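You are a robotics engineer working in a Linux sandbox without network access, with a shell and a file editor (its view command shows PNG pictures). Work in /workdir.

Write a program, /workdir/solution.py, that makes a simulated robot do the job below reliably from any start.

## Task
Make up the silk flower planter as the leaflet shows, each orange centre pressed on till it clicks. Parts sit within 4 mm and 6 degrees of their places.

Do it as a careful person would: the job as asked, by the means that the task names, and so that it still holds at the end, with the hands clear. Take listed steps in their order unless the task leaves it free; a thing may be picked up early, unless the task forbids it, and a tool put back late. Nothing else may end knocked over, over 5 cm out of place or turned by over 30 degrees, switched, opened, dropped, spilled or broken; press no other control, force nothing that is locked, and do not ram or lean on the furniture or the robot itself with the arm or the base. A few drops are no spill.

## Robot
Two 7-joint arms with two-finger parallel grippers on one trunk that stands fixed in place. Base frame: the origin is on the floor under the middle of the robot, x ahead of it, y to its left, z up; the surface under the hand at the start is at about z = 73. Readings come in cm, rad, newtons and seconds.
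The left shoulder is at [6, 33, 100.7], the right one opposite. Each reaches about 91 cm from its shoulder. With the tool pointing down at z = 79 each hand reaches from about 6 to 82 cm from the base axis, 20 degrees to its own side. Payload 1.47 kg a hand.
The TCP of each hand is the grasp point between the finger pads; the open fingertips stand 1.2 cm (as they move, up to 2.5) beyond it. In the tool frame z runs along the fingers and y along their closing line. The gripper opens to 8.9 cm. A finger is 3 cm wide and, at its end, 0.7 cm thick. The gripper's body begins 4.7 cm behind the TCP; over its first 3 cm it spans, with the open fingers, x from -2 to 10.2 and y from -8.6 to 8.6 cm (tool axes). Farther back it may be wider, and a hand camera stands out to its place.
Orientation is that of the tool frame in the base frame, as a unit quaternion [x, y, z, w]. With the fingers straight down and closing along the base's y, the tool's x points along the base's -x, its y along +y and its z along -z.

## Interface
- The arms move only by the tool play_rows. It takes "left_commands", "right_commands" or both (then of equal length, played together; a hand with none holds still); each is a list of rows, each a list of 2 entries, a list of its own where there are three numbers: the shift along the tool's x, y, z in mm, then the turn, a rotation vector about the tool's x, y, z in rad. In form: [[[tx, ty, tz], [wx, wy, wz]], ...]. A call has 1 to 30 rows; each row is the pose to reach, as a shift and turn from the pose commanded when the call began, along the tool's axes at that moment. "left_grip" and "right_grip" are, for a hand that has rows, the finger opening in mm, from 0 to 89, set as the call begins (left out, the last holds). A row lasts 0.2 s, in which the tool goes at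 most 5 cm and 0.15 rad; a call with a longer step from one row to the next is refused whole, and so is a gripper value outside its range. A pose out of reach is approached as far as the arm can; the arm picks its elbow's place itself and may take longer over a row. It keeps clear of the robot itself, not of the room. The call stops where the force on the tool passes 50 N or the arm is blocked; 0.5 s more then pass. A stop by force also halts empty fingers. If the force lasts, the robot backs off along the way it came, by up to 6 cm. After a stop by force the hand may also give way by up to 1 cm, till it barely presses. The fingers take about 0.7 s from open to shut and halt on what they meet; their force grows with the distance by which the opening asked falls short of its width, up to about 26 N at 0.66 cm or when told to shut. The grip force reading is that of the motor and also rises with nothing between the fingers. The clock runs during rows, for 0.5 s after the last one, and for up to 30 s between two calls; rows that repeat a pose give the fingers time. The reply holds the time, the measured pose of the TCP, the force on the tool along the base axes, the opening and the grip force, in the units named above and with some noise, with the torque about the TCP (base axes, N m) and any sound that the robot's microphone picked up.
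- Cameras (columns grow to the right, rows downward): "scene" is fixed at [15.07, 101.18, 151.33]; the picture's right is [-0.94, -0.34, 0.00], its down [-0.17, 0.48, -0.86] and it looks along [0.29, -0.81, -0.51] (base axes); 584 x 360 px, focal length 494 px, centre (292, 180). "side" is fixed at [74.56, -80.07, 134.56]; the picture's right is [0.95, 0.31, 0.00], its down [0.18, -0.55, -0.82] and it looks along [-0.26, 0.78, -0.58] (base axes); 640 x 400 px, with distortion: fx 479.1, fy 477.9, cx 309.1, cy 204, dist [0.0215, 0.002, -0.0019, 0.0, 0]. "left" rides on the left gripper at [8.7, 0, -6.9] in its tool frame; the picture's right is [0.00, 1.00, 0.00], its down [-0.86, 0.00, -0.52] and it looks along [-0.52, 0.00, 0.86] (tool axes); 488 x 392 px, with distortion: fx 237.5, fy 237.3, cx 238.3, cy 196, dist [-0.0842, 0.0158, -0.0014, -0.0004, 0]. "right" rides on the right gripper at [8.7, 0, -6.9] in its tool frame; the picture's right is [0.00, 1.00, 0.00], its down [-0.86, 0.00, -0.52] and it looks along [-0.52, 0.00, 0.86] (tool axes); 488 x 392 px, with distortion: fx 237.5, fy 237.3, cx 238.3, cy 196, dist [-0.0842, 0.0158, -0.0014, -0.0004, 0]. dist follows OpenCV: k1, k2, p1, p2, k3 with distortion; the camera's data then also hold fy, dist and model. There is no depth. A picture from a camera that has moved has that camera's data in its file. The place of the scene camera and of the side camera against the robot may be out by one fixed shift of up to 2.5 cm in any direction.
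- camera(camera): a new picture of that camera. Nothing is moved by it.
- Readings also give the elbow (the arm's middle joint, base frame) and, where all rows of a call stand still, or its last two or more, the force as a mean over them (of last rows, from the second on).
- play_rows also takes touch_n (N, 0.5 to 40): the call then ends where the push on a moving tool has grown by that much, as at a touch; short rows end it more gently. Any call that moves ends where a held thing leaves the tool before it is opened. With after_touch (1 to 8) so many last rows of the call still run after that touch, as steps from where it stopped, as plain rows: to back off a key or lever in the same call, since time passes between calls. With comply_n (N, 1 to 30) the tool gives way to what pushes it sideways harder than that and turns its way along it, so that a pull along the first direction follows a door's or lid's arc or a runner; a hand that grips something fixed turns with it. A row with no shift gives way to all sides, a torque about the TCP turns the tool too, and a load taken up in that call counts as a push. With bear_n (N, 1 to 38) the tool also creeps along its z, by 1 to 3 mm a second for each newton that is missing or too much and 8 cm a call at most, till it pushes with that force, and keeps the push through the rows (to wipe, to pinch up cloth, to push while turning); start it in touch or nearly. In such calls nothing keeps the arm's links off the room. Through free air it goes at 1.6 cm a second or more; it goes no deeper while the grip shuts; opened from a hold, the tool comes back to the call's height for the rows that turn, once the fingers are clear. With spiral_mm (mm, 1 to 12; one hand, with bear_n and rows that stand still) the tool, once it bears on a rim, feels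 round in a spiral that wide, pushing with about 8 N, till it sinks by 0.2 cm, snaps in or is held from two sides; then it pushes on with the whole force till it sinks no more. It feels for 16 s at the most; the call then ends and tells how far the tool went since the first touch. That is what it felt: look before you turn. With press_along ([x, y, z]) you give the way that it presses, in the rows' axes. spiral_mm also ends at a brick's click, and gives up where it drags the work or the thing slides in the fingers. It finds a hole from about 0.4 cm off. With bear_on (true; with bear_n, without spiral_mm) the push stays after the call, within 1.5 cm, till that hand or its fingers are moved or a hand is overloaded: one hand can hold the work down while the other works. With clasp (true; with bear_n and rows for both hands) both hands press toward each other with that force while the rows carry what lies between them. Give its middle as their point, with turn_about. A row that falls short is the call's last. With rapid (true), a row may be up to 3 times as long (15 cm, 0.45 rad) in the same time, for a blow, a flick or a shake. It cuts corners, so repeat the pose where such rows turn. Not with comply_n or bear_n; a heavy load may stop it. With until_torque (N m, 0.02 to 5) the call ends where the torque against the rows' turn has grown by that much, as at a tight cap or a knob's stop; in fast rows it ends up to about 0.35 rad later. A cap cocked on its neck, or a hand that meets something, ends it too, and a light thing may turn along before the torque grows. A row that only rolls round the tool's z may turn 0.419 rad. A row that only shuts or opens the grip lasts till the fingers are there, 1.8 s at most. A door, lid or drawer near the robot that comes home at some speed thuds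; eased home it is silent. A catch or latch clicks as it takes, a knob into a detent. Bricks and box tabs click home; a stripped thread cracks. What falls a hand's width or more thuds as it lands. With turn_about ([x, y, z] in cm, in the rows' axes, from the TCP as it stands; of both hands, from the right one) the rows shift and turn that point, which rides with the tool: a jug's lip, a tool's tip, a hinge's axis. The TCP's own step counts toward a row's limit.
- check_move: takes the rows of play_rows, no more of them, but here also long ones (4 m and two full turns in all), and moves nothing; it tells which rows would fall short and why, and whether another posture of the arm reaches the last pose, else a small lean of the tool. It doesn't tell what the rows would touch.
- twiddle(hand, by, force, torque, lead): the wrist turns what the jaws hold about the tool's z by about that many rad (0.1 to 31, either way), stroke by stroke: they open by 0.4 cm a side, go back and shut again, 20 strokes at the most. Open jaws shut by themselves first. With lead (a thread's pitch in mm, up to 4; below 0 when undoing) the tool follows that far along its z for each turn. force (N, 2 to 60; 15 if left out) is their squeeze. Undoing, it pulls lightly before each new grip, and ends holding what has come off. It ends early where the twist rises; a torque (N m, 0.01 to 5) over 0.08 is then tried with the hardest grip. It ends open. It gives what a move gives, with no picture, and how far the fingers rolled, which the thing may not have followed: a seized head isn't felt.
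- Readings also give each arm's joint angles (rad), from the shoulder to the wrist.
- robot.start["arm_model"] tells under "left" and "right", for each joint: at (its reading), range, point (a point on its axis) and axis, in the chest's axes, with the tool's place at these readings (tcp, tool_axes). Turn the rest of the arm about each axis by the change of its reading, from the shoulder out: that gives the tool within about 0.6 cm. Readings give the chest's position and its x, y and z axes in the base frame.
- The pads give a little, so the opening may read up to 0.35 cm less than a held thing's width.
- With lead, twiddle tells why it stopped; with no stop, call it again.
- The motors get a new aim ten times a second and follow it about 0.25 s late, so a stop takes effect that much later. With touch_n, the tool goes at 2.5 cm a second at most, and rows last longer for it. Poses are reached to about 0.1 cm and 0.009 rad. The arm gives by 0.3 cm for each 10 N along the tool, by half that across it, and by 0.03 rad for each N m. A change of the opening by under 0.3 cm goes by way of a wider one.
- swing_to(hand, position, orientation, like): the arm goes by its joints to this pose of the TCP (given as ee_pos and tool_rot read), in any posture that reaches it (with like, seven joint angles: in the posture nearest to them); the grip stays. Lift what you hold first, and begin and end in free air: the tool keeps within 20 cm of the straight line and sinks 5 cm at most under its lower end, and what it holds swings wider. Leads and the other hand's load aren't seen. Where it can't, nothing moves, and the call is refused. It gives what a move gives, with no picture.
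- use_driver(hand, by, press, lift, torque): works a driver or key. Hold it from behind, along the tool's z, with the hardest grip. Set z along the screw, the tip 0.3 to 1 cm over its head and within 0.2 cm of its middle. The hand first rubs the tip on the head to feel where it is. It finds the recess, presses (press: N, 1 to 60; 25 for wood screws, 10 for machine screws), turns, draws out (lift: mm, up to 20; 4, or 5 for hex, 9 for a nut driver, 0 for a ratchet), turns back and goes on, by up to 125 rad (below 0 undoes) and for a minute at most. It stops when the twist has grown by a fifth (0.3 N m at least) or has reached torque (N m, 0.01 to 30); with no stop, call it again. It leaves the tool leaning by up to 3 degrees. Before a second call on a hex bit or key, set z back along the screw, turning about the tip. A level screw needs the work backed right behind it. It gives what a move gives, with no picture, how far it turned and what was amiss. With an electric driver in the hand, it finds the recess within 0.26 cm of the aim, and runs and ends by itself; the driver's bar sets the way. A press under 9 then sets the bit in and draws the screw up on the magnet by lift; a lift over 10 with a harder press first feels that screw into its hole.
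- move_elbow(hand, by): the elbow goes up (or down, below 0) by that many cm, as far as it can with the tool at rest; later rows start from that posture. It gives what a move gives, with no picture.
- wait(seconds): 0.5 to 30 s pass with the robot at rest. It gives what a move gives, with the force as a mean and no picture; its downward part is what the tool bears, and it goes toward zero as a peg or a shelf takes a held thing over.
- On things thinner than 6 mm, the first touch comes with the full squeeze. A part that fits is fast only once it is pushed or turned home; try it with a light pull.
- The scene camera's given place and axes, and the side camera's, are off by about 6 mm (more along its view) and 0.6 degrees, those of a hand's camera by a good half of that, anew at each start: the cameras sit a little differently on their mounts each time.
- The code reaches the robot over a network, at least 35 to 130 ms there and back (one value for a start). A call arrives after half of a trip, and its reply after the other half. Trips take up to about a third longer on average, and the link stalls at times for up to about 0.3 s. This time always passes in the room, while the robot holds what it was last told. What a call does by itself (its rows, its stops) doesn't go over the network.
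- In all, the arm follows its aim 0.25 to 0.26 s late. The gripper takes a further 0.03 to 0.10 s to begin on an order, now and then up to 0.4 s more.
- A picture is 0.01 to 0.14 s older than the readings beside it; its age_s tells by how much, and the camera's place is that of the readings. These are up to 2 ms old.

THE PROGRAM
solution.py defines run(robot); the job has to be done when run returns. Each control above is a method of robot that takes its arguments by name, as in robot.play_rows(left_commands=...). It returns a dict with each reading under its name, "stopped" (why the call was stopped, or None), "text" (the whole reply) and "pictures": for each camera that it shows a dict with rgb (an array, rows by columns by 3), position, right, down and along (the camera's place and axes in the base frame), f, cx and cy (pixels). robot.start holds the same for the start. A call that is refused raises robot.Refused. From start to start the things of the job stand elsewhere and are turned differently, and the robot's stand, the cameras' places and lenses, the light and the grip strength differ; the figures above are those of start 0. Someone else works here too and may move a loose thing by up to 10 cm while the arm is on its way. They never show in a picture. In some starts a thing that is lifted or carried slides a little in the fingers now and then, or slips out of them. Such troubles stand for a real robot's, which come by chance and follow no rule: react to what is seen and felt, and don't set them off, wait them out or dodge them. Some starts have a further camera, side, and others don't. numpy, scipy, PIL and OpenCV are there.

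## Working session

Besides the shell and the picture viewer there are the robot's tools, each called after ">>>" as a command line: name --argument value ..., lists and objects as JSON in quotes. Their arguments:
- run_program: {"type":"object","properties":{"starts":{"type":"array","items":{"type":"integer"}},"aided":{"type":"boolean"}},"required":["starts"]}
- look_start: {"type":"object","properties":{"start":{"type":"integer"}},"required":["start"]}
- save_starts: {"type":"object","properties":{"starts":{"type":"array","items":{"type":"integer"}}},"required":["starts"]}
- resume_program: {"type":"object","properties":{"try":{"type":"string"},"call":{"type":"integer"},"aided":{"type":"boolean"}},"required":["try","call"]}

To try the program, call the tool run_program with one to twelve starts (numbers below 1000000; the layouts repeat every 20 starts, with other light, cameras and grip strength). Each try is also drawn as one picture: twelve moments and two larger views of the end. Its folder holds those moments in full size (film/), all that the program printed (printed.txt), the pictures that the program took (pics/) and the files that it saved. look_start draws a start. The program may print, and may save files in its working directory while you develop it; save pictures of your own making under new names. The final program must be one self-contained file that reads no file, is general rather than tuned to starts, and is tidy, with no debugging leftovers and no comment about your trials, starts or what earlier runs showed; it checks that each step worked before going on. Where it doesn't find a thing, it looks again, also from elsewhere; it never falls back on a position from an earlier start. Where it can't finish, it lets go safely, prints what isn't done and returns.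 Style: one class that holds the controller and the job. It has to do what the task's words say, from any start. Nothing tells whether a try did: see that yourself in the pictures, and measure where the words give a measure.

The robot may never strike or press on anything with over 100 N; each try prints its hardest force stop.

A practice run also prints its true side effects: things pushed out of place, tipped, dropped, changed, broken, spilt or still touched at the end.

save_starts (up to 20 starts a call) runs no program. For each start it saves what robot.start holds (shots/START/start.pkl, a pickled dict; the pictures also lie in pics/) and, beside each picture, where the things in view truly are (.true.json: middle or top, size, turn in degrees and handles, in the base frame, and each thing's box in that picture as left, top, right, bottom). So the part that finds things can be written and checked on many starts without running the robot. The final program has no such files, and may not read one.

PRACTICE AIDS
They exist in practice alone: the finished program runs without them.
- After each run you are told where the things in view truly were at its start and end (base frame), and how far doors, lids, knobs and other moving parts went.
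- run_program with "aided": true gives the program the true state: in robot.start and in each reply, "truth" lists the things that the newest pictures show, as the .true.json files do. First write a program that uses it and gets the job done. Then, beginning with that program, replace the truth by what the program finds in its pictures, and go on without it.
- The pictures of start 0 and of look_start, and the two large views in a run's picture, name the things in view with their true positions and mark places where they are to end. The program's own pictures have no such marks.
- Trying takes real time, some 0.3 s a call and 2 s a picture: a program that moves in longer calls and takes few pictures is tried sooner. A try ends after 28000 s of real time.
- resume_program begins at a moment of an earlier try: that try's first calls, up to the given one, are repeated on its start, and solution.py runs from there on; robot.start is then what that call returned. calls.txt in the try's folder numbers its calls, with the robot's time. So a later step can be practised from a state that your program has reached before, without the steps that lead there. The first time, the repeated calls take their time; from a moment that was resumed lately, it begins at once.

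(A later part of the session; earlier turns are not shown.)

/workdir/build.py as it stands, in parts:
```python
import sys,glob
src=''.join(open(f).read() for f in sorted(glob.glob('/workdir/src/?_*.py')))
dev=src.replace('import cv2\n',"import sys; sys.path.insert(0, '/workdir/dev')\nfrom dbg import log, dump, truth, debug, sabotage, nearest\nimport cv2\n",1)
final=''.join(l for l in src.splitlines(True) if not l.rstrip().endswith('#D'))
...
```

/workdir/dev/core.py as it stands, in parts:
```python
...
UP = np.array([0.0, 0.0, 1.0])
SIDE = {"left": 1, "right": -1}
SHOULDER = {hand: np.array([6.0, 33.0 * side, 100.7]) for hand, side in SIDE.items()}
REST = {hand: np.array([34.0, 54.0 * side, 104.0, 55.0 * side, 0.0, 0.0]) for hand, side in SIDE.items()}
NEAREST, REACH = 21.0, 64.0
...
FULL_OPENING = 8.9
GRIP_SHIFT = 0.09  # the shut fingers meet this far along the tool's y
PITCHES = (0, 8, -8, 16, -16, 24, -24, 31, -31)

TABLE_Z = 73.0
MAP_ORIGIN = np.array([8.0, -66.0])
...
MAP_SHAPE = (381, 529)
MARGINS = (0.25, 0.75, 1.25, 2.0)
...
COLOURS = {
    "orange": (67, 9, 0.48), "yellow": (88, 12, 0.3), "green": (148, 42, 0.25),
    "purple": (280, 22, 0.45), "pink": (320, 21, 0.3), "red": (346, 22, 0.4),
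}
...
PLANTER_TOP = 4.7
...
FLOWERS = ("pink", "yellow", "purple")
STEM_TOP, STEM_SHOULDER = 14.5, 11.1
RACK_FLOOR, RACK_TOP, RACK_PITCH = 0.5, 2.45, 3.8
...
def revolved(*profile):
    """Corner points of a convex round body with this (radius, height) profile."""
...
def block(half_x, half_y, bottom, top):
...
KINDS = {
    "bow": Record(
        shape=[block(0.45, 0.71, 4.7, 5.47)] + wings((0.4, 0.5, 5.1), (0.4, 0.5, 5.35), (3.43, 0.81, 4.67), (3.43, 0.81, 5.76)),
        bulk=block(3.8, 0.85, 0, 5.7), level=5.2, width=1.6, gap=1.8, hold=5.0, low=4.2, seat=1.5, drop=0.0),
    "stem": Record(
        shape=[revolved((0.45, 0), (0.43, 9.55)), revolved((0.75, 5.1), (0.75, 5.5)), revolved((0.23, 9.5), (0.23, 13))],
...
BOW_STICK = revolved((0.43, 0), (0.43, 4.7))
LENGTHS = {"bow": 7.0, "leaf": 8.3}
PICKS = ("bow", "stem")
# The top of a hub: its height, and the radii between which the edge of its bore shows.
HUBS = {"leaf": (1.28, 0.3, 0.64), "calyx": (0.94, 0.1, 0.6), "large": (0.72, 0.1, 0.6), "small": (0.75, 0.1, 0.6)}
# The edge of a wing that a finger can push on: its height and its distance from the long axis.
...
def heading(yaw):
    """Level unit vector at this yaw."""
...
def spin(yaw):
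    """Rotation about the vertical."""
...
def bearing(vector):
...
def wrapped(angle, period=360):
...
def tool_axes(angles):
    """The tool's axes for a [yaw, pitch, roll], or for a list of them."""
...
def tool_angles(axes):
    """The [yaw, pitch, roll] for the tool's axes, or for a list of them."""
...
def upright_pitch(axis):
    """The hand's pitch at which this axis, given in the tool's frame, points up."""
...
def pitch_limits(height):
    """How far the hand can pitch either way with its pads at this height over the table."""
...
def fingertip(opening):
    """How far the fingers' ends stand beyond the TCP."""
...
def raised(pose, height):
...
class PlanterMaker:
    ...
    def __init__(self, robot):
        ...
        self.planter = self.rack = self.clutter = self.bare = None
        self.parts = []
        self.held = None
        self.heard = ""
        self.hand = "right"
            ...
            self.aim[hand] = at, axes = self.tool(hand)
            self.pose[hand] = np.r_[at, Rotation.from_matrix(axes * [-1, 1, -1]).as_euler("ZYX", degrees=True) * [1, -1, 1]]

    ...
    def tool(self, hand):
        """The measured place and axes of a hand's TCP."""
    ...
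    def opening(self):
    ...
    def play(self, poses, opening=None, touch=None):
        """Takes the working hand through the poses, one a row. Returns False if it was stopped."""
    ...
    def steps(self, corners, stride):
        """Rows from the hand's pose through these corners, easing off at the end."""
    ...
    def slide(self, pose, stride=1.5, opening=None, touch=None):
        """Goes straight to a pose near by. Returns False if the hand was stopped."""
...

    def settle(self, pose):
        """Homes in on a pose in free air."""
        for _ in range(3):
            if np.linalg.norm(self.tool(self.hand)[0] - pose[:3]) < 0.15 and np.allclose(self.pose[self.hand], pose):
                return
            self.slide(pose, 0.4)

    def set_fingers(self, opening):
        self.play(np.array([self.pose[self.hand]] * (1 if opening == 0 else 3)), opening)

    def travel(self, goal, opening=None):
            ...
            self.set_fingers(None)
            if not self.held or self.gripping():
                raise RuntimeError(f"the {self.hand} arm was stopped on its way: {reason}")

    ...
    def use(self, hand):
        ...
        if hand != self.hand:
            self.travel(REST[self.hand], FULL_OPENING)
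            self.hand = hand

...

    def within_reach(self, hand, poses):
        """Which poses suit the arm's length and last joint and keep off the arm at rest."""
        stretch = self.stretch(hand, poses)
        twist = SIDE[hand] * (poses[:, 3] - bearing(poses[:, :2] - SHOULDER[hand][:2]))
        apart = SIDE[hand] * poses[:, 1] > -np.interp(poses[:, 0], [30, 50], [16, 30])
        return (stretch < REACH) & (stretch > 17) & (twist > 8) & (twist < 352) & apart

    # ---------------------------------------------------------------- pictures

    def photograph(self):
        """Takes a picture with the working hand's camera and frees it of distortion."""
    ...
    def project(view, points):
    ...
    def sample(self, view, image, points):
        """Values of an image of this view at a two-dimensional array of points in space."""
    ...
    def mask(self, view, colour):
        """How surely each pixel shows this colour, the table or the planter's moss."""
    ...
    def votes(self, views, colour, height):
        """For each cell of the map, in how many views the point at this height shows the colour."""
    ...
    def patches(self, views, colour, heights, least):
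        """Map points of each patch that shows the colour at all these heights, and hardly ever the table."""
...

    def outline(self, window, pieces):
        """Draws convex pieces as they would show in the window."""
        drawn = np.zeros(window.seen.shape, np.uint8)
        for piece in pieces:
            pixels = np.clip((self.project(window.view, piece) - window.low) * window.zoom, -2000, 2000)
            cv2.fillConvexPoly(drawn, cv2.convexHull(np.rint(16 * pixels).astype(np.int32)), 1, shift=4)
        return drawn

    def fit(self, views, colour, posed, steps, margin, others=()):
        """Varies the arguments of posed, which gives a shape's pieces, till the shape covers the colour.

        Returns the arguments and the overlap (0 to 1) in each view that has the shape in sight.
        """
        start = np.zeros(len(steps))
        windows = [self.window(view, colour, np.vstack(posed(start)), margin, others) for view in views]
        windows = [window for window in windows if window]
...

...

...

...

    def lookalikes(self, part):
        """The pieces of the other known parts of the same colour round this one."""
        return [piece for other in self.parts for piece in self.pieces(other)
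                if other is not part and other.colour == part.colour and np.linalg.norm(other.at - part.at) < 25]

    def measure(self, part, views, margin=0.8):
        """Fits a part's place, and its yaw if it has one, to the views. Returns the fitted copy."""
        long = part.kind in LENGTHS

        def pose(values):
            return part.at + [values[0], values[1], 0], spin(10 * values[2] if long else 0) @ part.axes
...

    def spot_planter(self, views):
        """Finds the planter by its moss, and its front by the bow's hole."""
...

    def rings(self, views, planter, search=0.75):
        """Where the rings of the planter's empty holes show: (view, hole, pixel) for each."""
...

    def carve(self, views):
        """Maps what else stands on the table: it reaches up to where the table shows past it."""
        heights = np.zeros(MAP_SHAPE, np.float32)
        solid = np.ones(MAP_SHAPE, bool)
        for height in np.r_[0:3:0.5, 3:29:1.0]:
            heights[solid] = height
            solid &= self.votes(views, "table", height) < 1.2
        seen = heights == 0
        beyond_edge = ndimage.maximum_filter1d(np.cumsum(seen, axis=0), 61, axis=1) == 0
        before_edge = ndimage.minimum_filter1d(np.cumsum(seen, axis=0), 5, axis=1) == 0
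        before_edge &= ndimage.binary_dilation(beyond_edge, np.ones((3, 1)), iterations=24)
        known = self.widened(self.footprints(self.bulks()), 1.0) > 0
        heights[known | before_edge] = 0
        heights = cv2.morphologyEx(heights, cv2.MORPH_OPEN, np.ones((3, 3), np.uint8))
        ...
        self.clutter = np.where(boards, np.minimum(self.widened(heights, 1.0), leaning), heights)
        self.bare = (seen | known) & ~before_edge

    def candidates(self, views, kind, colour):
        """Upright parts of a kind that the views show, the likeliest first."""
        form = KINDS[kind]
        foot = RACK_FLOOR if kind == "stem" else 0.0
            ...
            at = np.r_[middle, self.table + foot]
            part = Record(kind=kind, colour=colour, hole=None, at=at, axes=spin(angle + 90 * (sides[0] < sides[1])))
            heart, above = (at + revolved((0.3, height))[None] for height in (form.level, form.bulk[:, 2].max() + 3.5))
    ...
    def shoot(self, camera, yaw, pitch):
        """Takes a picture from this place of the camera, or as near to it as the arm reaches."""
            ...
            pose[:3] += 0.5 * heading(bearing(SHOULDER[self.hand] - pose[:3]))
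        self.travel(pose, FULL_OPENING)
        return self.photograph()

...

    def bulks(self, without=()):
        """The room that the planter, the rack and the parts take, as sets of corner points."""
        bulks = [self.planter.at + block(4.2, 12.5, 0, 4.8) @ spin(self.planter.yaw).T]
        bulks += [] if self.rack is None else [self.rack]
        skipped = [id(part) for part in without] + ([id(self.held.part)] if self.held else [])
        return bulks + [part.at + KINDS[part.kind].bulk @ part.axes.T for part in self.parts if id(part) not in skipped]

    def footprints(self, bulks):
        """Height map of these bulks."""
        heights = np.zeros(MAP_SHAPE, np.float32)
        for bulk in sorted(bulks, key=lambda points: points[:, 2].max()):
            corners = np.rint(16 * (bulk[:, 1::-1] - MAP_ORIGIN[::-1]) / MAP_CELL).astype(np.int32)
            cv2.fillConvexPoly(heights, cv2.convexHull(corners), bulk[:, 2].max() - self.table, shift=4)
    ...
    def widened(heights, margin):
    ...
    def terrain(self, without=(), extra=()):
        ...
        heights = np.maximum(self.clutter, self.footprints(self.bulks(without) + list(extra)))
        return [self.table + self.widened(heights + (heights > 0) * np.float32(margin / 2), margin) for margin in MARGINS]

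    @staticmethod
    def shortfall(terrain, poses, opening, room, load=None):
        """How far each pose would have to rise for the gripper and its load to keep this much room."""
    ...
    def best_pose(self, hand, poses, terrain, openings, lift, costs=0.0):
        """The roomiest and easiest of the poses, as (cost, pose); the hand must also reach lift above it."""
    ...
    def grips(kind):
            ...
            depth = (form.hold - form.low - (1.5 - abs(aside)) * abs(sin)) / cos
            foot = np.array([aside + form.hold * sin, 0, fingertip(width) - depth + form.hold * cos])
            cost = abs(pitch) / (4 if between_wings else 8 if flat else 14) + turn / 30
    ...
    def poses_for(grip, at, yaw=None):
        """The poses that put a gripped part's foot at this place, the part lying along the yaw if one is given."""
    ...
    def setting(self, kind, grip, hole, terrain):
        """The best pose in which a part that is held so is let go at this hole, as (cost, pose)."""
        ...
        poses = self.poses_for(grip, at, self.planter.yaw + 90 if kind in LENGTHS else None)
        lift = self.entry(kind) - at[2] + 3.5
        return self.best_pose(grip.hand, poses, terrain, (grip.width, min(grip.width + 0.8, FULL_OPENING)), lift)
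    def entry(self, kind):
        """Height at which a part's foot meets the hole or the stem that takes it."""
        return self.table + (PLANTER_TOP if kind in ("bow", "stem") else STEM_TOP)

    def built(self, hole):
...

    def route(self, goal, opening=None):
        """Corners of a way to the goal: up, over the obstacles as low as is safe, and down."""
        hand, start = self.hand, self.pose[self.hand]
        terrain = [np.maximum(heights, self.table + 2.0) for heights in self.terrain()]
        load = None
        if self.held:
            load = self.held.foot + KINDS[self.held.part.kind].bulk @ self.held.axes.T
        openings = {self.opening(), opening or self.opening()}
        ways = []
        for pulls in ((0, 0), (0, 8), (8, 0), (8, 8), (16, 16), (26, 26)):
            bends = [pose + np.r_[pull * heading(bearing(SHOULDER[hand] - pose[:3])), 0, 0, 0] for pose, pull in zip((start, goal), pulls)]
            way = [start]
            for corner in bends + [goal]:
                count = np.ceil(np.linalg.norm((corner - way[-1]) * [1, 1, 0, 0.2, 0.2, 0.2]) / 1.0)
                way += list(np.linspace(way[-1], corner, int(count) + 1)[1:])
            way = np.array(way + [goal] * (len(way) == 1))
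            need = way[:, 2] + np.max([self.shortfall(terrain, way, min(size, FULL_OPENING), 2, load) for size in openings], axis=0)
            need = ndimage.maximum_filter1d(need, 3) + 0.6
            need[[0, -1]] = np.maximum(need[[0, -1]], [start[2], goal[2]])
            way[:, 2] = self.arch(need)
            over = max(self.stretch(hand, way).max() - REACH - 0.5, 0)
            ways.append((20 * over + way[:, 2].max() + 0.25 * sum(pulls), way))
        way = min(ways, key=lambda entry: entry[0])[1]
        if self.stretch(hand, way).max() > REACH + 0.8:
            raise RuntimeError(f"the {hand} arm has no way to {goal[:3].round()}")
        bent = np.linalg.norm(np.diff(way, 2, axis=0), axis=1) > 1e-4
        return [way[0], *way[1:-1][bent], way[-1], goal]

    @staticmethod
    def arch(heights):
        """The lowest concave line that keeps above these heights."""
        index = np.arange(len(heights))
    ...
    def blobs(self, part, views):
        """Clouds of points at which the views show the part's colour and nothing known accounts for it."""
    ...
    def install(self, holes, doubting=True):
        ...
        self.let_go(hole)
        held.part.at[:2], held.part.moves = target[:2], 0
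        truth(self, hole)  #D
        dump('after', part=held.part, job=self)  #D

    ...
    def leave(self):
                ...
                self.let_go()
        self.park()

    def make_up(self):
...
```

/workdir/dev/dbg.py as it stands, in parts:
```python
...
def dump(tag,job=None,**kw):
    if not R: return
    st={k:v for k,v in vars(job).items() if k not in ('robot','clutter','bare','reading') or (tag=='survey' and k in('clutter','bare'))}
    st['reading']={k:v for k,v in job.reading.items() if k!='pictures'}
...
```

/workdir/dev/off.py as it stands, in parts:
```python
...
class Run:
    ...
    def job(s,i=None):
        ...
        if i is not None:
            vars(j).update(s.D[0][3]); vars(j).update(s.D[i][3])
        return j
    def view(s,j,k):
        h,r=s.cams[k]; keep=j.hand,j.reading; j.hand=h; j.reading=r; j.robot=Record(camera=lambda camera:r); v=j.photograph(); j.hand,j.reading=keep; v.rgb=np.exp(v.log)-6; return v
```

```bash
cd /workdir; grep -rl "fall short" runs tmp dev 2>/dev/null | head; grep -rh "fall short" runs/*/*.txt 2>/dev/null | cut -c1-700 | head -5; grep -rn "fall short" tmp/src_v1 dev/*.py | cut -c1-300 | head; ls runs/002_start0 runs/003_start0
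```

```text
runs/005_start0/printed.txt
{'stopped': None, 'text': 'right hand would fall short: row 2, 3, 4 (row 2: joint 7 at its end (1 is at the shoulder); short by 18.2 cm and 0.0 rad; another posture of the arm reaches the last pose)', 'right hand would fall short': 'row 2, 3, 4 (row 2: joint 7 at its end (1 is at the shoulder); short by 18.2 cm and 0.0 rad; another posture of the arm reaches the last pose)', 'pictures': {}}
runs/002_start0:
calls.txt
film.png
printed.txt
shots.pkl
solution.py

runs/003_start0:
calls.txt
film.png
printed.txt
shots.pkl
solution.py
```

```bash
cd /workdir; grep -h "text" runs/005_start0/printed.txt | cut -c1-500 | head; grep -n -B3 -A8 "check_move" runs/005_start0/solution.py | head -60; grep -h "MISHAP\|stopped\|Not fin" runs/01[234]*/printed.txt | cut -c1-300 | head -20
```

```text
{'stopped': None, 'text': 'right hand would fall short: row 2, 3, 4 (row 2: joint 7 at its end (1 is at the shoulder); short by 18.2 cm and 0.0 rad; another posture of the arm reaches the last pose)', 'right hand would fall short': 'row 2, 3, 4 (row 2: joint 7 at its end (1 is at the shoulder); short by 18.2 cm and 0.0 rad; another posture of the arm reaches the last pose)', 'pictures': {}}
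{'stopped': None, 'text': 'every row is in reach', 'every row is in reach': '', 'pictures': {}}
22-        print(g,x.last['right_ee_pos'])
23-        x.move('right',hold=2)
24-    x.move('right',[55,-36,90],down(0,0),grip=89)
25:    r=robot.check_move(right_commands=[[[-100,0,0],[0,0,0]],[[-400,0,0],[0,0,0]],[[0,0,0],[0,0,-1.5]],[[0,0,0],[0,0,1.5]]])
26-    print(r)
27:    r=robot.check_move(right_commands=[[[-100,0,0],[0,0,0]],[[0,0,0],[0,0,1.5]]])
28-    print(r)
Not finished: the planter was not found.
Not finished: the bow did not go in.
Not finished: a leaf could not be put in its place.
Not finished: no way was found to take a small to its place.
Not finished: the green calyx was lost.
Not finished: the planter was not found.
Not finished: the planter was not found.
```

```bash
cd /workdir; mkdir -p tmp/src_v3a; cp src/* tmp/src_v3a/; cat > dev/patch.py <<'E'
import glob
class P:
    def __init__(s): s.T={f.split('/')[-1][0]:[f,open(f).read()] for f in glob.glob('/workdir/src/?_*.py')}
    def sub(s,old,new):
        hits=[k for k,(f,t) in s.T.items() for _ in range(t.count(old))]
        assert len(hits)==1,(hits,old[:120])
        s.T[hits[0]][1]=s.T[hits[0]][1].replace(old,new)
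    def fn(s,name,new):
        """replaces a whole method (with its decorator) by new text"""
        import re
        pat=re.compile(r'(    @staticmethod\n)?    def '+name+r'\(.*?\n(?=\n    def |\n    @|\n    # -|\n\ndef |\n?\Z)',re.S)
        hits=[(k,m) for k,(f,t) in s.T.items() for m in pat.finditer(t)]
        assert len(hits)==1,(name,len(hits))
        k,m=hits[0]; t=s.T[k][1]; new=new.strip('\n')
        s.T[k][1]=t[:m.start()]+new+'\n'+t[m.end():] if new else t[:m.start()-1]+t[m.end():]
    def save(s):
        for f,t in s.T.values(): open(f,'w').write(t)
        import subprocess; print(subprocess.run(['python','/workdir/build.py'],capture_output=True,text=True))
E
cat > tmp/p1.py <<'E'
import sys; sys.path.insert(0,'/workdir/dev')
from patch import P
p=P()
p.sub('''        self.parts = []
        self.held = None
        self.heard''','''        self.stains = {}
        self.parts = []
        self.shunned = {hand: [] for hand in SIDE}
        self.held = None
        self.heard''')
p.sub('''np.r_[at, Rotation.from_matrix(axes * [-1, 1, -1]).as_euler("ZYX", degrees=True) * [1, -1, 1]]''','np.r_[at, tool_angles(axes)]')
p.fn('settle','''
    def settle(self, pose):
        """Homes in on a pose in free air."""
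        for _ in range(4):
            error = (self.tool(self.hand)[0] - pose[:3]) * [1, 1, 0.4]
            if np.linalg.norm(error) < 0.08 and np.allclose(self.pose[self.hand], pose):
                return
            self.slide(pose, 0.4)
''')
p.fn('travel','''
    def feasible(self, poses, then):
        """Asks the robot whether the working hand can go through these poses and then through some more."""
        rows = self.rows(np.vstack([poses[::-(len(poses) // 24 + 1)][::-1], *then]))
        reply = self.robot.check_move(**{self.hand + "_commands": rows})
        return f"{self.hand} hand would fall short" not in reply

    def try_travel(self, goal, opening=None, then=()):
        """Goes to a pose through free air, over the obstacles once they are known. Returns False if it has no way."""
        corners = [goal] if self.clutter is None else self.route(goal, opening)
        poses = self.steps(corners, 3.0 if self.held else 4.0)
        if not corners or not self.feasible(poses, then):
            log('  NO WAY', self.hand, self.pose[self.hand].round(), goal.round(), len(corners))  #D
            self.shunned[self.hand].append(goal)
            return False
        poses = sabotage(self, poses)  #D
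        if not self.play(poses, opening):
            self.set_fingers(None)
            self.check_hold()
            self.shunned[self.hand].append(goal)
            raise RuntimeError(f"the {self.hand} arm was stopped on its way")
        self.check_hold()
        return True

    def travel(self, goal, opening=None, then=()):
        if not self.try_travel(goal, opening, then):
            raise RuntimeError(f"the {self.hand} arm has no way to {goal[:3].round()}")

    def park(self):
        """Takes the working hand to rest, if need be by way of a pose ahead of its shoulder."""
        side = SIDE[self.hand]
        if not self.try_travel(REST[self.hand], FULL_OPENING):
            self.travel(np.array([44.0, 20.0 * side, 102.0, 60.0 * side, 0.0, 0.0]), FULL_OPENING)
            self.travel(REST[self.hand])
''')
p.fn('gripping','')
p.sub('''            self.travel(REST[self.hand], FULL_OPENING)
            self.hand = hand''','''            self.park()
            self.hand = hand''')
p.fn('within_reach','''
    def within_reach(self, hand, poses):
        """Which poses suit the arm's length and last joint, keep off the arm at rest and have not failed before."""
        stretch = self.stretch(hand, poses)
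        twist = SIDE[hand] * (poses[:, 3] - bearing(poses[:, :2] - SHOULDER[hand][:2]))
        able = (stretch < REACH) & (stretch > NEAREST) & (twist > 8) & (twist < 352)
        for shunned in self.shunned[hand]:
            able &= np.linalg.norm((poses - shunned) * [1, 1, 0, 0.15, 0.15, 0.15], axis=1) > 2.5
        return able & (SIDE[hand] * poses[:, 1] > -np.interp(poses[:, 0], [30, 50], [16, 30]))
''')
# ---- seeing
p.fn('window','''
    def window(self, part, view, colour, points, margin):
        """An enlarged cut-out of a colour's mask round these points of a part, or None if they are out of sight.

        What other parts hide there, or show in that colour, counts as unknown.
        """
        pixels = self.project(view, points)
        if self.sample(view, view.open, points[None]).mean() < 0.35:
            return None
        distance = np.linalg.norm(points.mean(0) - view.origin)
        scale = view.lens[0, 0] / distance
        zoom = max(1.0, 22 / scale)
        low = pixels.min(0) - 1.3 * margin * scale
        size = np.minimum((np.ptp(pixels, axis=0) + 2.6 * margin * scale) * zoom, 900).astype(int)
        shift = np.c_[zoom * np.eye(2), -zoom * low]
        seen, free = (cv2.warpAffine(image, shift, tuple(size)) for image in (self.mask(view, colour), view.open))
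        window = Record(view=view, low=low, zoom=zoom, seen=seen, area=(scale * zoom) ** 2)
        nearer = [piece for other in self.others(part) for piece in self.pieces(other)
                  if np.linalg.norm(piece.mean(0) - view.origin) < distance - 1]
        known = 1 - seen * cv2.dilate(self.outline(window, self.lookalikes(part)), np.ones((7, 7), np.uint8))
        known *= 1 - (1 - seen) * self.outline(window, nearer)
        window.seen, window.free = seen * known, free * known
        window.gain = cv2.GaussianBlur(2 * window.seen - window.free, (0, 0), 2.0)
        return window
''')
p.fn('outline','''
    def outline(self, window, pieces):
        """Draws convex pieces as they would show in the window."""
        view = window.view
        drawn = np.zeros(window.seen.shape, np.uint8)
        for piece in pieces:
            if (piece[0] - view.origin) @ view.axes[:, 2] > 4:
                pixels = np.clip((self.project(view, piece) - window.low) * window.zoom, -2000, 2000)
                cv2.fillConvexPoly(drawn, cv2.convexHull(np.rint(16 * pixels).astype(np.int32)), 1, shift=4)
        return drawn
''')
p.sub('def fit(self, views, colour, posed, steps, margin, others=()):','def fit(self, part, views, colour, posed, steps, margin):')
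p.sub('which gives a shape\'s pieces, till the shape covers the colour.','which gives a part\'s pieces, till they cover the colour.')
p.sub('each view that has the shape in sight.','each view that has the part in sight.')
p.sub('self.window(view, colour, np.vstack(posed(start)), margin, others)','self.window(part, view, colour, np.vstack(posed(start)), margin)')
p.fn('pieces','''
    def standing(self, part):
        """Whether a part stands upright on the table or in the rack."""
        return part.axes[2, 2] > 0.9999 and part.at[2] < self.table + RACK_FLOOR + 0.1

    def pieces(self, part, at=None, axes=None, whole=False):
        """The pieces of a part that can show, at its own place or at this one; the bow's stick only for the whole."""
        at, axes = (part.at, part.axes) if at is None else (at, axes)
        in_rack = self.standing(part) and part.at[2] > self.table + RACK_FLOOR / 2
        floor = self.table + (PLANTER_TOP if part.hole else RACK_TOP * in_rack)
        shape = KINDS[part.kind].shape + [BOW_STICK] * (whole and part.kind == "bow")
        return [np.maximum(at + piece @ axes.T, [-np.inf, -np.inf, floor]) for piece in shape]

    def others(self, part=None):
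        """The parts besides this one whose places are known."""
        return [other for other in self.parts
                if other is not part and not other.lost and not (self.held and other is self.held.part)]
''')
p.fn('lookalikes','''
    def lookalikes(self, part):
        """The pieces of the other parts that can show in this one's colour."""
        def hues(thing):
            return [COLOURS[thing.colour]] + [COLOURS["green"]] * (thing.kind == "bow")

        return [piece for other in self.others(part)
                if any(abs(a[0] - b[0]) < a[1] + b[1] for a, b in product(hues(part), hues(other)))
                for piece in self.pieces(other, whole=True)]
''')
p.fn('measure','''
    def measure(self, part, views, margin=0.8, turn=0):
        """Fits a part's place, and its yaw if it has one, to the views. Returns the fitted copy."""
        long = part.kind in LENGTHS

        def pose(values):
            return part.at + [values[0], values[1], 0], spin(turn + 10 * values[2] if long else 0) @ part.axes

        best, overlaps = self.fit(part, views, part.colour, lambda values: self.pieces(part, *pose(values)),
                                  [margin / 3] * 2 + [0.5] * long, margin)
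        at, axes = pose(best)
        return Record(**{**vars(part), "at": at, "axes": axes, "overlap": np.percentile(overlaps, 65)})

    def shows(self, part, view):
        """Whether the view has the part's colour where the part should be, as far as that is in sight."""
        piece = self.pieces(part)[0]
        points = (0.4 * piece.mean(0) + 0.6 * piece)[None]
        return self.sample(view, self.mask(view, part.colour), points).sum() >= 0.3 * self.sample(view, view.open, points).sum()
''')
# ---- survey
p.fn('spot_planter','''
    def mossy(self, views):
        """The place, and the yaw across it, of each patch of moss that has the planter's size."""
        for points in sorted(self.patches(views, "moss", [PLANTER_TOP], max(0.5, len(views) / 6)), key=len, reverse=True):
            middle, sides, angle = cv2.minAreaRect(points.astype(np.float32))
            if abs(max(sides) - 23.5) < 3 and abs(min(sides) - 7) < 2:
                yield np.r_[middle, self.table], angle if sides[0] < sides[1] else angle + 90

    def spot_planter(self, views):
        """Finds the planter by its moss and then, from nearer, its front by the bow's hole."""
        for at, across in self.mossy(views):
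            views.append(self.shoot(at + [-12, 0, 27], 0, 0))
            ways = [Record(at=at, yaw=wrapped(across + turn)) for turn in (0, 180)]
            counts = [len(self.rings(views, way)) for way in ways]
            log('rings', counts)  #D
            if max(counts) > 2 and max(counts) > 1.5 * min(counts):
                return ways[np.argmax(counts)]
        return None
''')
p.sub('''    def carve(self, views):
        """Maps what else stands on the table: it reaches up to where the table shows past it."""
        heights = np.zeros(MAP_SHAPE, np.float32)
''','''    def skyline(self, views):
        """Height map of what may stand on the table: it reaches up to where the table shows past it."""
        heights = np.zeros(MAP_SHAPE, np.float32)
''')
p.sub('''            solid &= self.votes(views, "table", height) < 1.2
''','''            solid &= self.votes(views, "table", height) < 1.2
        return heights

    def carve(self, views):
        """Maps the things that are not part of the job, and where they show the colours of its parts."""
        heights = self.skyline(views)
''')
p.sub('''        self.bare = (seen | known) & ~before_edge
''','''        self.bare = (seen | known) & ~before_edge
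        for colour in COLOURS:
            showing = np.max([self.votes(views, colour, height) for height in (0.5, 1.5, 3.0)], axis=0) > 2.5
            self.stains[colour] = self.widened(np.float32(showing & (self.clutter > 0)), 0.75) > 0
''')
p.sub('''            part = Record(kind=kind, colour=colour, hole=None, at=at, axes=spin(angle + 90 * (sides[0] < sides[1])))''',
'''            part = Record(kind=kind, colour=colour, at=at, axes=spin(angle + 90 * (sides[0] < sides[1])),
                          hole=None, lost=False, moves=0)''')
p.sub('''        self.travel(pose, FULL_OPENING)
        return self.photograph()''','''        self.try_travel(pose, FULL_OPENING)
        return self.photograph()''')
# ---- planning
p.fn('bulks','''
    def bulks(self, without=()):
        """The room that the planter, the rack and the parts take, as sets of corner points."""
        bulks = [self.planter.at + block(4.2, 12.5, 0, 4.8) @ spin(self.planter.yaw).T]
        bulks += [] if self.rack is None else [self.rack]
        return bulks + [part.at + KINDS[part.kind].bulk @ part.axes.T for part in self.others()
                        if all(part is not skipped for skipped in without)]

    def flowers(self):
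        """The room that the finished flowers take."""
        return [np.r_[self.hole(name)[:2], self.table] + revolved((3.0, 0), (3.0, 16.3)) for name in FLOWERS]
''')
p.sub('''np.float32(margin / 2), margin) for margin in MARGINS]
''','''np.float32(margin / 2 - 0.1), margin) for margin in MARGINS]

    def surroundings(self, part):
        """The terrain for taking a part: without it, and without a flower that it has fallen on to."""
        return self.terrain([part] + [other for other in self.others(part) if other.hole and other.at[2] < part.at[2]
                                      and np.linalg.norm((other.at - part.at)[:2]) < 1.5])
''')
p.sub('''np.array([aside + form.hold * sin, 0, fingertip''','''np.array([aside + form.hold * sin, GRIP_SHIFT, fingertip''')
p.fn('grasp','''
    def fallen_grasps(self, part, grip):
        """Poses for taking a part that lies anyhow, and their costs: the least if it can then be turned upright."""
        form = KINDS[part.kind]
        axis = part.axes[:, 2]
        closing = part.axes[:, 0 if grip.turn else 1] if part.kind in LENGTHS else None
        best_yaw = bearing(axis) if closing is None else bearing(closing) + 90
        angles = np.array([(best_yaw + turn, pitch, 0) for turn in range(0, 360, 15) for pitch in FALLEN_PITCHES])
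        axes = tool_axes(angles)
        askew = abs(axes[:, :, 1] @ axis) if closing is None else np.linalg.norm(np.cross(axes[:, :, 1], closing), axis=1)
        upright = upright_pitch(axis @ axes)
        left = abs(upright - np.clip(upright, *pitch_limits(form.level + 0.7)))
        costs = 8 * askew + left / 10 + (abs(upright) + abs(angles[:, 1])) / 40 + 3 * (part.kind == "leaf") * bool(grip.turn)
        heart = part.at + form.hold * axis
        depth = np.clip(heart[2] - np.vstack(self.pieces(part, whole=True))[:, 2].min() - 0.15, 0.3, 0.9)
        corners = np.c_[1.5 * np.sign(angles[:, 1]), np.full(len(angles), GRIP_SHIFT), np.full(len(angles), fingertip(grip.width))]
        poses = np.c_[heart - depth * UP - np.einsum("nij,nj->ni", axes, corners), angles]
        poses, costs = poses[askew < 0.45], costs[askew < 0.45]
        return np.vstack([poses, raised(poses, depth - 0.25)]), np.r_[costs, costs + 3]

    def grasp(self, part, grip, terrain):
        """The best pose for taking a part with this grip, as (cost, pose)."""
        if self.standing(part):
            poses = self.poses_for(grip, part.at, bearing(part.axes[:, 0]) if part.kind in LENGTHS else None)
            costs = grip.cost
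        elif grip.pitch:
            return np.inf, None
        else:
            poses, costs = self.fallen_grasps(part, grip)
        return self.best_pose(grip.hand, poses, terrain, (grip.width, grip.opening), 3.5, costs)

    def easiest_grip(self, part, terrain):
        """The best way to take a part, as (cost, grip)."""
        return min(((self.grasp(part, grip, terrain)[0] + 0.3 * (grip.hand != self.hand), grip) for grip in self.grips(part.kind)),
                   key=lambda way: way[0])
''')
p.sub('''PITCHES = (0, 8, -8, 16, -16, 24, -24, 31, -31)
''','''PITCHES = (0, 8, -8, 16, -16, 24, -24, 31, -31)
FALLEN_PITCHES = (0, 15, -15, 25, -25, 35, -35, -45, -56)
''')
p.sub('lift = self.entry(kind) - at[2] + 3.5','lift = self.hover(kind) - at[2]')
p.sub('''        return self.table + (PLANTER_TOP if kind in ("bow", "stem") else STEM_TOP)
''','''        return self.table + (PLANTER_TOP if kind in PICKS else STEM_TOP)

    def hover(self, kind):
        """Height of a part's foot from which the camera sees the hole or the flower under it."""
        return self.entry(kind) + (3.5 if kind in PICKS else 2.5)
''')
p.fn('choose','''
    def loose(self, *kinds):
        return [part for part in self.others() if part.kind in kinds and not part.hole]

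    # A plan names a part, a grip and the holes that the part may go to; with none, it is only set down elsewhere.

    def plan_room(self, part):
        """A plan to move away the nearest loose part of those that keep the fingers from this one."""
        near = [other for other in self.loose(*SLIP_ONS) if other is not part and other.moves < 3
                and np.linalg.norm(other.at - part.at) < 14]
        if near and np.isfinite(self.easiest_grip(part, self.terrain([part] + near))[0]):
            for other in sorted(near, key=lambda other: np.linalg.norm(other.at - part.at)):
                cost, grip = self.easiest_grip(other, self.surroundings(other))
                if np.isfinite(cost):
                    return Record(part=other, grip=grip, holes=[])
        return None

    def plan_rescue(self, kind, holes):
        """A plan for a part that has fallen: a pick goes straight to its hole, and any other is stood up first."""
        for part in self.loose(kind, *SLIP_ONS):
            if not self.standing(part):
                cost, grip = self.easiest_grip(part, self.surroundings(part))
                plan = Record(part=part, grip=grip, holes=holes * (part.kind in PICKS)) if np.isfinite(cost) else self.plan_room(part)
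                if plan:
                    return plan
        return None

    def plan_clearing(self):
        """A plan to bring forward a part that the flowers would shut in."""
        for part in self.loose(*SLIP_ONS):
            later = self.terrain([part] + self.loose("stem"), self.flowers())
            if part.moves < 3 and all(self.grasp(part, grip, later)[0] > grip.cost + 3.5 for grip in self.grips(part.kind)):
                cost, grip = self.easiest_grip(part, self.surroundings(part))
                if cost < self.easiest_grip(part, later)[0] - 1:
                    return Record(part=part, grip=grip, holes=[])
        return None

    def plan_next(self, kind, holes):
        """A plan for the hardest hole, with the part and the grip that suit it best."""
        grips = self.grips(kind)
        loose = self.loose(kind)
        taking = []
        for part in loose:
            terrain = self.surroundings(part)
            taking.append([self.grasp(part, grip, terrain)[0] + 0.3 * (grip.hand != self.hand) for grip in grips])
        plans = []
        for hole in holes:
            terrain = self.terrain(self.built(hole))
            giving = [self.setting(kind, grip, hole, terrain)[0] for grip in grips]
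            detour = min(give + grip.cost for give, grip in zip(giving, grips)) + (20 if kind == "stem" else 6)
            options = [Record(cost=take + min(give, detour), part=part, grip=grip, holes=[hole] * int(give <= detour))
                       for part, costs in zip(loose, taking) if part.colour == hole or part.colour not in FLOWERS
                       for grip, take, give in zip(grips, costs, giving)]
            plans += sorted((plan for plan in options if np.isfinite(plan.cost)), key=lambda plan: plan.cost)[:1]
        if plans:
            return max(plans, key=lambda plan: (len(plan.holes), plan.cost))
        for part in loose:
            plan = self.plan_room(part)
            if plan:
                return plan
        self.shunned = {hand: [] for hand in SIDE}
        raise RuntimeError(f"no way was found to take a {kind} to its place")
''')
p.sub('''PICKS = ("bow", "stem")
''','''PICKS = ("bow", "stem")
SLIP_ONS = ("leaf", "calyx", "large", "small", "centre")
''')
p.fn('route','''
    def route(self, goal, opening=None):
        """Corners of a way to the goal: up, over the obstacles as low as is safe, and down. None if out of reach."""
        hand, start = self.hand, self.pose[self.hand]
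        terrain = [np.maximum(heights, self.table + 2.0) for heights in self.terrain()]
        load = None
        if self.held:
            bulk = KINDS[self.held.part.kind].bulk
            load = self.held.foot + np.vstack(np.linspace(bulk, bulk.mean(0), 4)) @ self.held.axes.T
        openings = {self.opening(), opening or self.opening()}
        ways = []
        for pulls in ((0, 0), (0, 8), (8, 0), (8, 8), (16, 16), (26, 26), (-8, -8), (-16, -16)):
            bends = [pose + np.r_[pull * heading(bearing(SHOULDER[hand] - pose[:3])), 0, 0, 0] for pose, pull in zip((start, goal), pulls)]
            way = [start]
            for corner in bends + [goal]:
                count = np.ceil(np.linalg.norm((corner - way[-1]) * [1, 1, 0, 0.2, 0.2, 0.2]) / 1.0)
                way += list(np.linspace(way[-1], corner, int(count) + 1)[1:])
            way = np.array(way + [goal] * (len(way) == 1))
            need = way[:, 2] + np.max([self.shortfall(terrain, way, min(size, FULL_OPENING), 2, load) for size in openings], axis=0)
            need = ndimage.maximum_filter1d(need, 3) + 0.6
            need[[0, -1]] = np.maximum(need[[0, -1]], [start[2], goal[2]])
            way[:, 2] = self.arch(need)
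            stretch = self.stretch(hand, way)
            strain = 20 * max(stretch.max() - REACH - 0.5, 0) + 3 * max(NEAREST - stretch.min(), 0)
            ways.append((strain + way[:, 2].max() + 0.25 * np.abs(pulls).sum(), way))
        way = min(ways, key=lambda entry: entry[0])[1]
        if self.stretch(hand, way).max() > REACH + 0.8:
            return []
        bent = np.linalg.norm(np.diff(way, 2, axis=0), axis=1) > 1e-4
        return [way[0], *way[1:-1][bent], way[-1], goal]
''')
p.sub('''        held.part.at[:2], held.part.moves = target[:2], 0
''','''        held.part.at[:2], held.part.moves = target[:2], 0
        self.shunned = {hand: [] for hand in SIDE}
''')
p.save()
E
python tmp/p1.py; cat > dev/lint.py <<'E'
import ast,sys,builtins,re
src=open('/workdir/dev/core.py').read(); t=ast.parse(src)
cls=[n for n in t.body if isinstance(n,ast.ClassDef)][0]
meths={n.name for n in cls.body if isinstance(n,ast.FunctionDef)}
attrs={n.attr for n in ast.walk(cls) if isinstance(n,ast.Attribute) and isinstance(n.value,ast.Name) and n.value.id=='self' and isinstance(n.ctx,ast.Store)}
used={n.attr for n in ast.walk(t) if isinstance(n,ast.Attribute) and isinstance(n.value,ast.Name) and n.value.id=='self'}
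print('undefined self.',used-meths-attrs,'unused methods',meths-used-{'__init__','make_up'})
names={n.id for n in ast.walk(t) if isinstance(n,ast.Name) and isinstance(n.ctx,ast.Load)}
stored={n.id for n in ast.walk(t) if isinstance(n,ast.Name) and isinstance(n.ctx,ast.Store)}|{n.name for n in ast.walk(t) if isinstance(n,(ast.FunctionDef,ast.ClassDef))}|{a.arg for a in ast.walk(t) if isinstance(a,ast.arg)}|{(a.asname or a.name) for a in ast.walk(t) if isinstance(a,ast.alias)}|{h.name for h in ast.walk(t) if isinstance(h,ast.ExceptHandler)}
print('undefined names',names-stored-set(dir(builtins)),'unused',stored-names-meths-{None,'_','run'})
print('long lines',[i+1 for i,l in enumerate(src.split('\n')) if len(l)>140 and not l.endswith('#D')])
E
python dev/lint.py
```

```text
CompletedProcess(args=['python', '/workdir/build.py'], returncode=0, stdout='1481 lines\n', stderr='')
undefined self. set() unused methods set()
undefined names set() unused {'unit'}
long lines [1301]
```

```bash
cd /workdir; export OMP_NUM_THREADS=1 OPENBLAS_NUM_THREADS=1
python - <<'E'
s=open('/workdir/dev/off.py').read()
s=s.replace("vars(j).update(s.D[i][3])\n","vars(j).update(s.D[i][3])\n            for p in j.parts: vars(p).setdefault('lost',False); vars(p).setdefault('moves',0)\n            j.stains=j.stains or {c:np.zeros(MAP_SHAPE,bool) for c in COLOURS}\n")
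open('/workdir/dev/off.py','w').write(s)
s=open('/workdir/dev/dbg.py').read()
s=s.replace("if k not in ('robot','clutter','bare','reading') or (tag=='survey' and k in('clutter','bare'))","if k not in ('robot','clutter','bare','reading','stains') or (tag in('survey','examine') and k in('clutter','bare','stains'))")
open('/workdir/dev/dbg.py','w').write(s)
E
cat > tmp/t23.py <<'E'
import sys; sys.path.insert(0,'/workdir/dev')
from off import *
r=Run('015_start66')
for i,d in enumerate(r.D):
    if d[0]!='drop': continue
    kw=d[4]; j=r.job(i); part=kw['part']; n0,n1,n2=kw['pics']
    if n2==n1: print(part.kind,'no close views'); continue
    j.parts=[p for p in j.parts if p is not part]+[part]; part.lost=True; part.moves=0; part.hole=None
    t0=time.time()
    far=[r.view(j,k) for k in range(n0,n1)]; close=[r.view(j,k) for k in range(n1,n2)]
    B=j.blobs(part,far); t=kw['t']
    print('---',part.kind,part.colour,n1,n2,'true',t and (t['centre'],t['foot_top_z'],t['yaw'],t['tilt']),'blobs',[(b.mean(0).round(1).tolist(),len(b)) for b in B[:3]])
    if B:
        f=j.recognise(part,B[0],close); print('   ',f.at,'axis',f.axes[:,2],'yaw',round(bearing(f.axes[:,0])),f.hole,round(f.overlap,2),round(time.time()-t0,1),'s')
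E
python tmp/t23.py
```

```text
--- calyx green 6 9 true ([40.6, 17.0, 73.5], [73.0, 74.1], 55.0, 0) blobs [([40.6, 16.9, 74.2], 341)]
  WAYS [(0, 0.0, None, 0.79), (180, 0.8, None, 0.64), (70, 1.2, None, 0.55), (70, 1.2, None, 0.54), (0, 0.0, None, 0.79), (0, 0.0, None, 0.79)]
    [40.58 17.04 72.97] axis [0. 0. 1.] yaw -175 None 0.79 3.9 s
--- calyx green 15 18 true ([34.1, -6.0, 73.5], [73.0, 74.1], 29.0, 180) blobs [([34.1, -6.1, 74.1], 319)]
  WAYS [(180, 0.8, None, 0.8), (0, 0.0, None, 0.68), (70, 1.2, None, 0.49), (70, 1.2, None, 0.48), (180, 0.8, None, 0.8), (175, 1.0, None, 0.82)]
    [34.08 -5.89 73.81] axis [-0.  0. -1.] yaw -91 None 0.8 4.1 s
--- calyx green 24 27 true ([39.5, 27.3, 73.5], [73.0, 74.1], -171.0, 0) blobs [([39.5, 27.2, 74.2], 355)]
  WAYS [(0, 0.0, None, 0.8), (180, 0.8, None, 0.68), (70, 1.2, None, 0.58), (70, 1.2, None, 0.58), (0, 0.0, None, 0.8), (0, 0.0, None, 0.8)]
    [39.48 27.35 72.97] axis [0. 0. 1.] yaw -138 None 0.8 3.4 s
--- small purple 33 36 true ([34.7, 4.6, 74.0], [73.0, 75.1], -34.0, 0) blobs [([34.8, 4.6, 74.8], 903)]
  WAYS [(0, 0.0, None, 0.79), (70, 1.3, None, 0.73), (70, 1.3, None, 0.73), (70, 1.3, None, 0.73), (0, 0.0, None, 0.79), (2, 0.0, None, 0.79)]
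    [34.73  4.66 72.97] axis [0. 0. 1.] yaw -78 None 0.79 3.9 s
--- small pink 42 45 true ([36.8, -15.1, 74.0], [73.0, 75.1], 3.0, 0) blobs [([36.8, -14.9, 74.8], 872)]
  WAYS [(0, 0.0, None, 0.76), (70, 1.3, None, 0.68), (70, 1.3, None, 0.66), (70, 1.3, None, 0.66), (0, 0.0, None, 0.76), (4, 0.1, None, 0.76)]
    [ 36.81 -14.99  72.97] axis [0. 0. 1.] yaw 98 None 0.76 3.7 s
--- small yellow 51 54 true ([34.4, 15.5, 74.0], [73.0, 75.1], -43.0, 0) blobs [([33.4, 42.5, 73.9], 154), ([34.3, 15.6, 74.9], 772), ([39.5, 44.0, 73.6], 20)]
  WAYS [(70, 1.3, None, 0.48), (70, 1.3, None, 0.48), (70, 1.3, None, 0.47), (70, 1.3, None, 0.47), (0, 0.0, None, 0.47), (46, 0.9, None, 0.5)]
    [33.3  43.16 72.97] axis [0. 0. 1.] yaw -104 None 0.47 3.8 s
--- large purple 60 63 true ([44.8, -8.3, 74.0], [73.0, 75.1], 21.0, 0) blobs [([44.8, -8.4, 75.1], 2472), ([68.6, -12.4, 78.6], 1020)]
  WAYS [(0, 0.0, None, 0.82), (180, 1.8, None, 0.62), (70, 2.1, None, 0.59), (70, 2.1, None, 0.59), (0, 0.0, None, 0.82), (3, 0.1, None, 0.82)]
    [44.81 -8.22 72.97] axis [0. 0. 1.] yaw -79 None 0.82 3.9 s
--- large pink 68 71 true ([44.9, -29.5, 74.0], [73.0, 75.1], 173.0, 0) blobs [([36.9, -15.0, 74.8], 924), ([45.0, -29.4, 75.2], 2685)]
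  WAYS [(0, 0.0, None, 0.0), (0, 3.8, None, 0.0), (180, 1.8, None, 0.0), (180, 5.8, None, 0.0), (0, 0.0, None, 0.0), (0, 0.0, None, 0.0)]
    [ 36.87 -14.96  72.97] axis [0. 0. 1.] yaw 130 None 0.0 2.2 s
--- centre orange 85 88 true None blobs [([35.7, -0.7, 74.4], 100)]
  WAYS [(0, 0.0, None, 0.8), (180, 2.5, None, 0.79), (90, 0.7, None, 0.74), (90, 0.7, None, 0.73), (0, 0.0, None, 0.8), (14, 0.2, None, 0.83)]
    [35.63 -0.59 72.97] axis [0. 0. 1.] yaw -99 None 0.8 1.9 s
--- centre orange 94 97 true None blobs [([34.6, -17.2, 74.4], 109), ([35.7, -0.7, 74.3], 114)]
  WAYS [(0, 0.0, None, 0.77), (180, 2.5, None, 0.7), (90, 0.7, None, 0.52), (90, 0.7, None, 0.52), (0, 0.0, None, 0.77), (4, 0.1, None, 0.77)]
    [ 34.55 -17.24  72.97] axis [0. 0. 1.] yaw 39 None 0.77 4.0 s
--- leaf green 103 106 true ([40.3, 11.9, 73.7], [73.0, 74.4], 155.0, 0) blobs [([40.2, 11.8, 74.4], 932)]
  WAYS [(0, 0.0, None, 0.83), (180, 1.2, None, 0.63), (70, 0.9, None, 0.56), (70, 0.9, None, 0.52), (0, 0.0, None, 0.83), (1, 0.1, None, 0.84)]
    [40.26 11.96 72.97] axis [0. 0. 1.] yaw 155 None 0.83 3.5 s
--- bow red 112 115 true None blobs [([38.8, -21.8, 76.7], 433)]
  WAYS [(180, 8.5, None, 0.4), (180, 5.8, None, 0.34), (90, 3.4, None, 0.33), (0, 0.0, None, 0.32), (180, 8.5, None, 0.4), (169, 7.2, None, 0.5)]
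    [ 38.55 -22.12  80.18] axis [-0.   -0.19 -0.98] yaw -110 None 0.5 4.0 s
--- stem green 121 124 true ([41.9, 6.3, 79.5], [73.0, 86.0], -83.0, 0) blobs [([42.5, 10.7, 74.3], 307), ([42.0, 6.4, 78.7], 249)]
  WAYS [(0, 0.0, None, 0.67), (0, 0.0, None, 0.67), (180, 13.0, None, 0.3), (180, 13.0, None, 0.3), (0, 0.0, None, 0.67), (13, 0.1, None, 0.68)]
    [42.82  9.37 72.97] axis [0. 0. 1.] yaw 111 None 0.67 3.1 s
--- stem green 130 133 true ([45.3, 8.9, 79.5], [73.0, 86.0], -77.0, 0) blobs [([42.3, 10.5, 74.7], 418), ([42.3, 6.5, 79.1], 305), ([45.3, 9.0, 78.5], 231)]
  WAYS [(0, 0.0, None, 0.67), (0, 0.0, None, 0.67), (90, 0.8, None, 0.42), (90, 0.8, None, 0.39), (0, 0.0, None, 0.67), (14, 0.1, None, 0.68)]
    [42.78  9.44 72.97] axis [0. 0. 1.] yaw 142 None 0.67 3.1 s
--- stem green 139 142 true ([41.9, 6.3, 79.5], [73.0, 86.0], -83.0, 0) blobs [([35.3, 9.1, 73.9], 146), ([42.0, 6.5, 79.9], 266), ([43.7, 14.7, 74.4], 395)]
  WAYS [(90, 0.8, None, 0.54), (90, 0.8, None, 0.52), (0, 0.0, None, 0.09), (0, 0.0, None, 0.09), (0, 0.0, None, 0.09), (91, 0.8, None, 0.54)]
    [36.7  17.04 73.79] axis [-0.17 -0.98 -0.01] yaw -10 None 0.54 3.5 s
```

```bash
cd /workdir; cat dev/pic.py; python dev/pic.py 3 1 0,0,488,340 015_start66 112 113 114 136 137 138 139 140 141
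```

```text
"""python dev/pic.py RUN ncols zoom x0,y0,x1,y1 pic pic ...  -> tmp/a.png"""
import sys; sys.path.insert(0,'/workdir/dev')
from vis import *; from rec import load
import glob
def pics(run):
    return [r['pictures'][kw['camera']] for n,name,kw,r in load(run) if name=='camera']
def R(s): return sorted(glob.glob(f'/workdir/runs/*{s}'))[-1]
if __name__=='__main__':
    n=int(sys.argv[1]); z=float(sys.argv[2]); b=[int(v) for v in sys.argv[3].split(',')]; ims=[]
    for a in sys.argv[4:]:
        if 'start' in a: P=pics(R(a)); continue
        im=P[int(a)]['rgb'][b[1]:b[3],b[0]:b[2]]; im=cv2.resize(im,None,fx=z,fy=z,interpolation=cv2.INTER_CUBIC); cv2.putText(im,a,(3,14),0,0.5,(255,255,255)); ims.append(im)
    save('/workdir/tmp/a.png',tile(ims,n).astype(np.float32),0.75)
```

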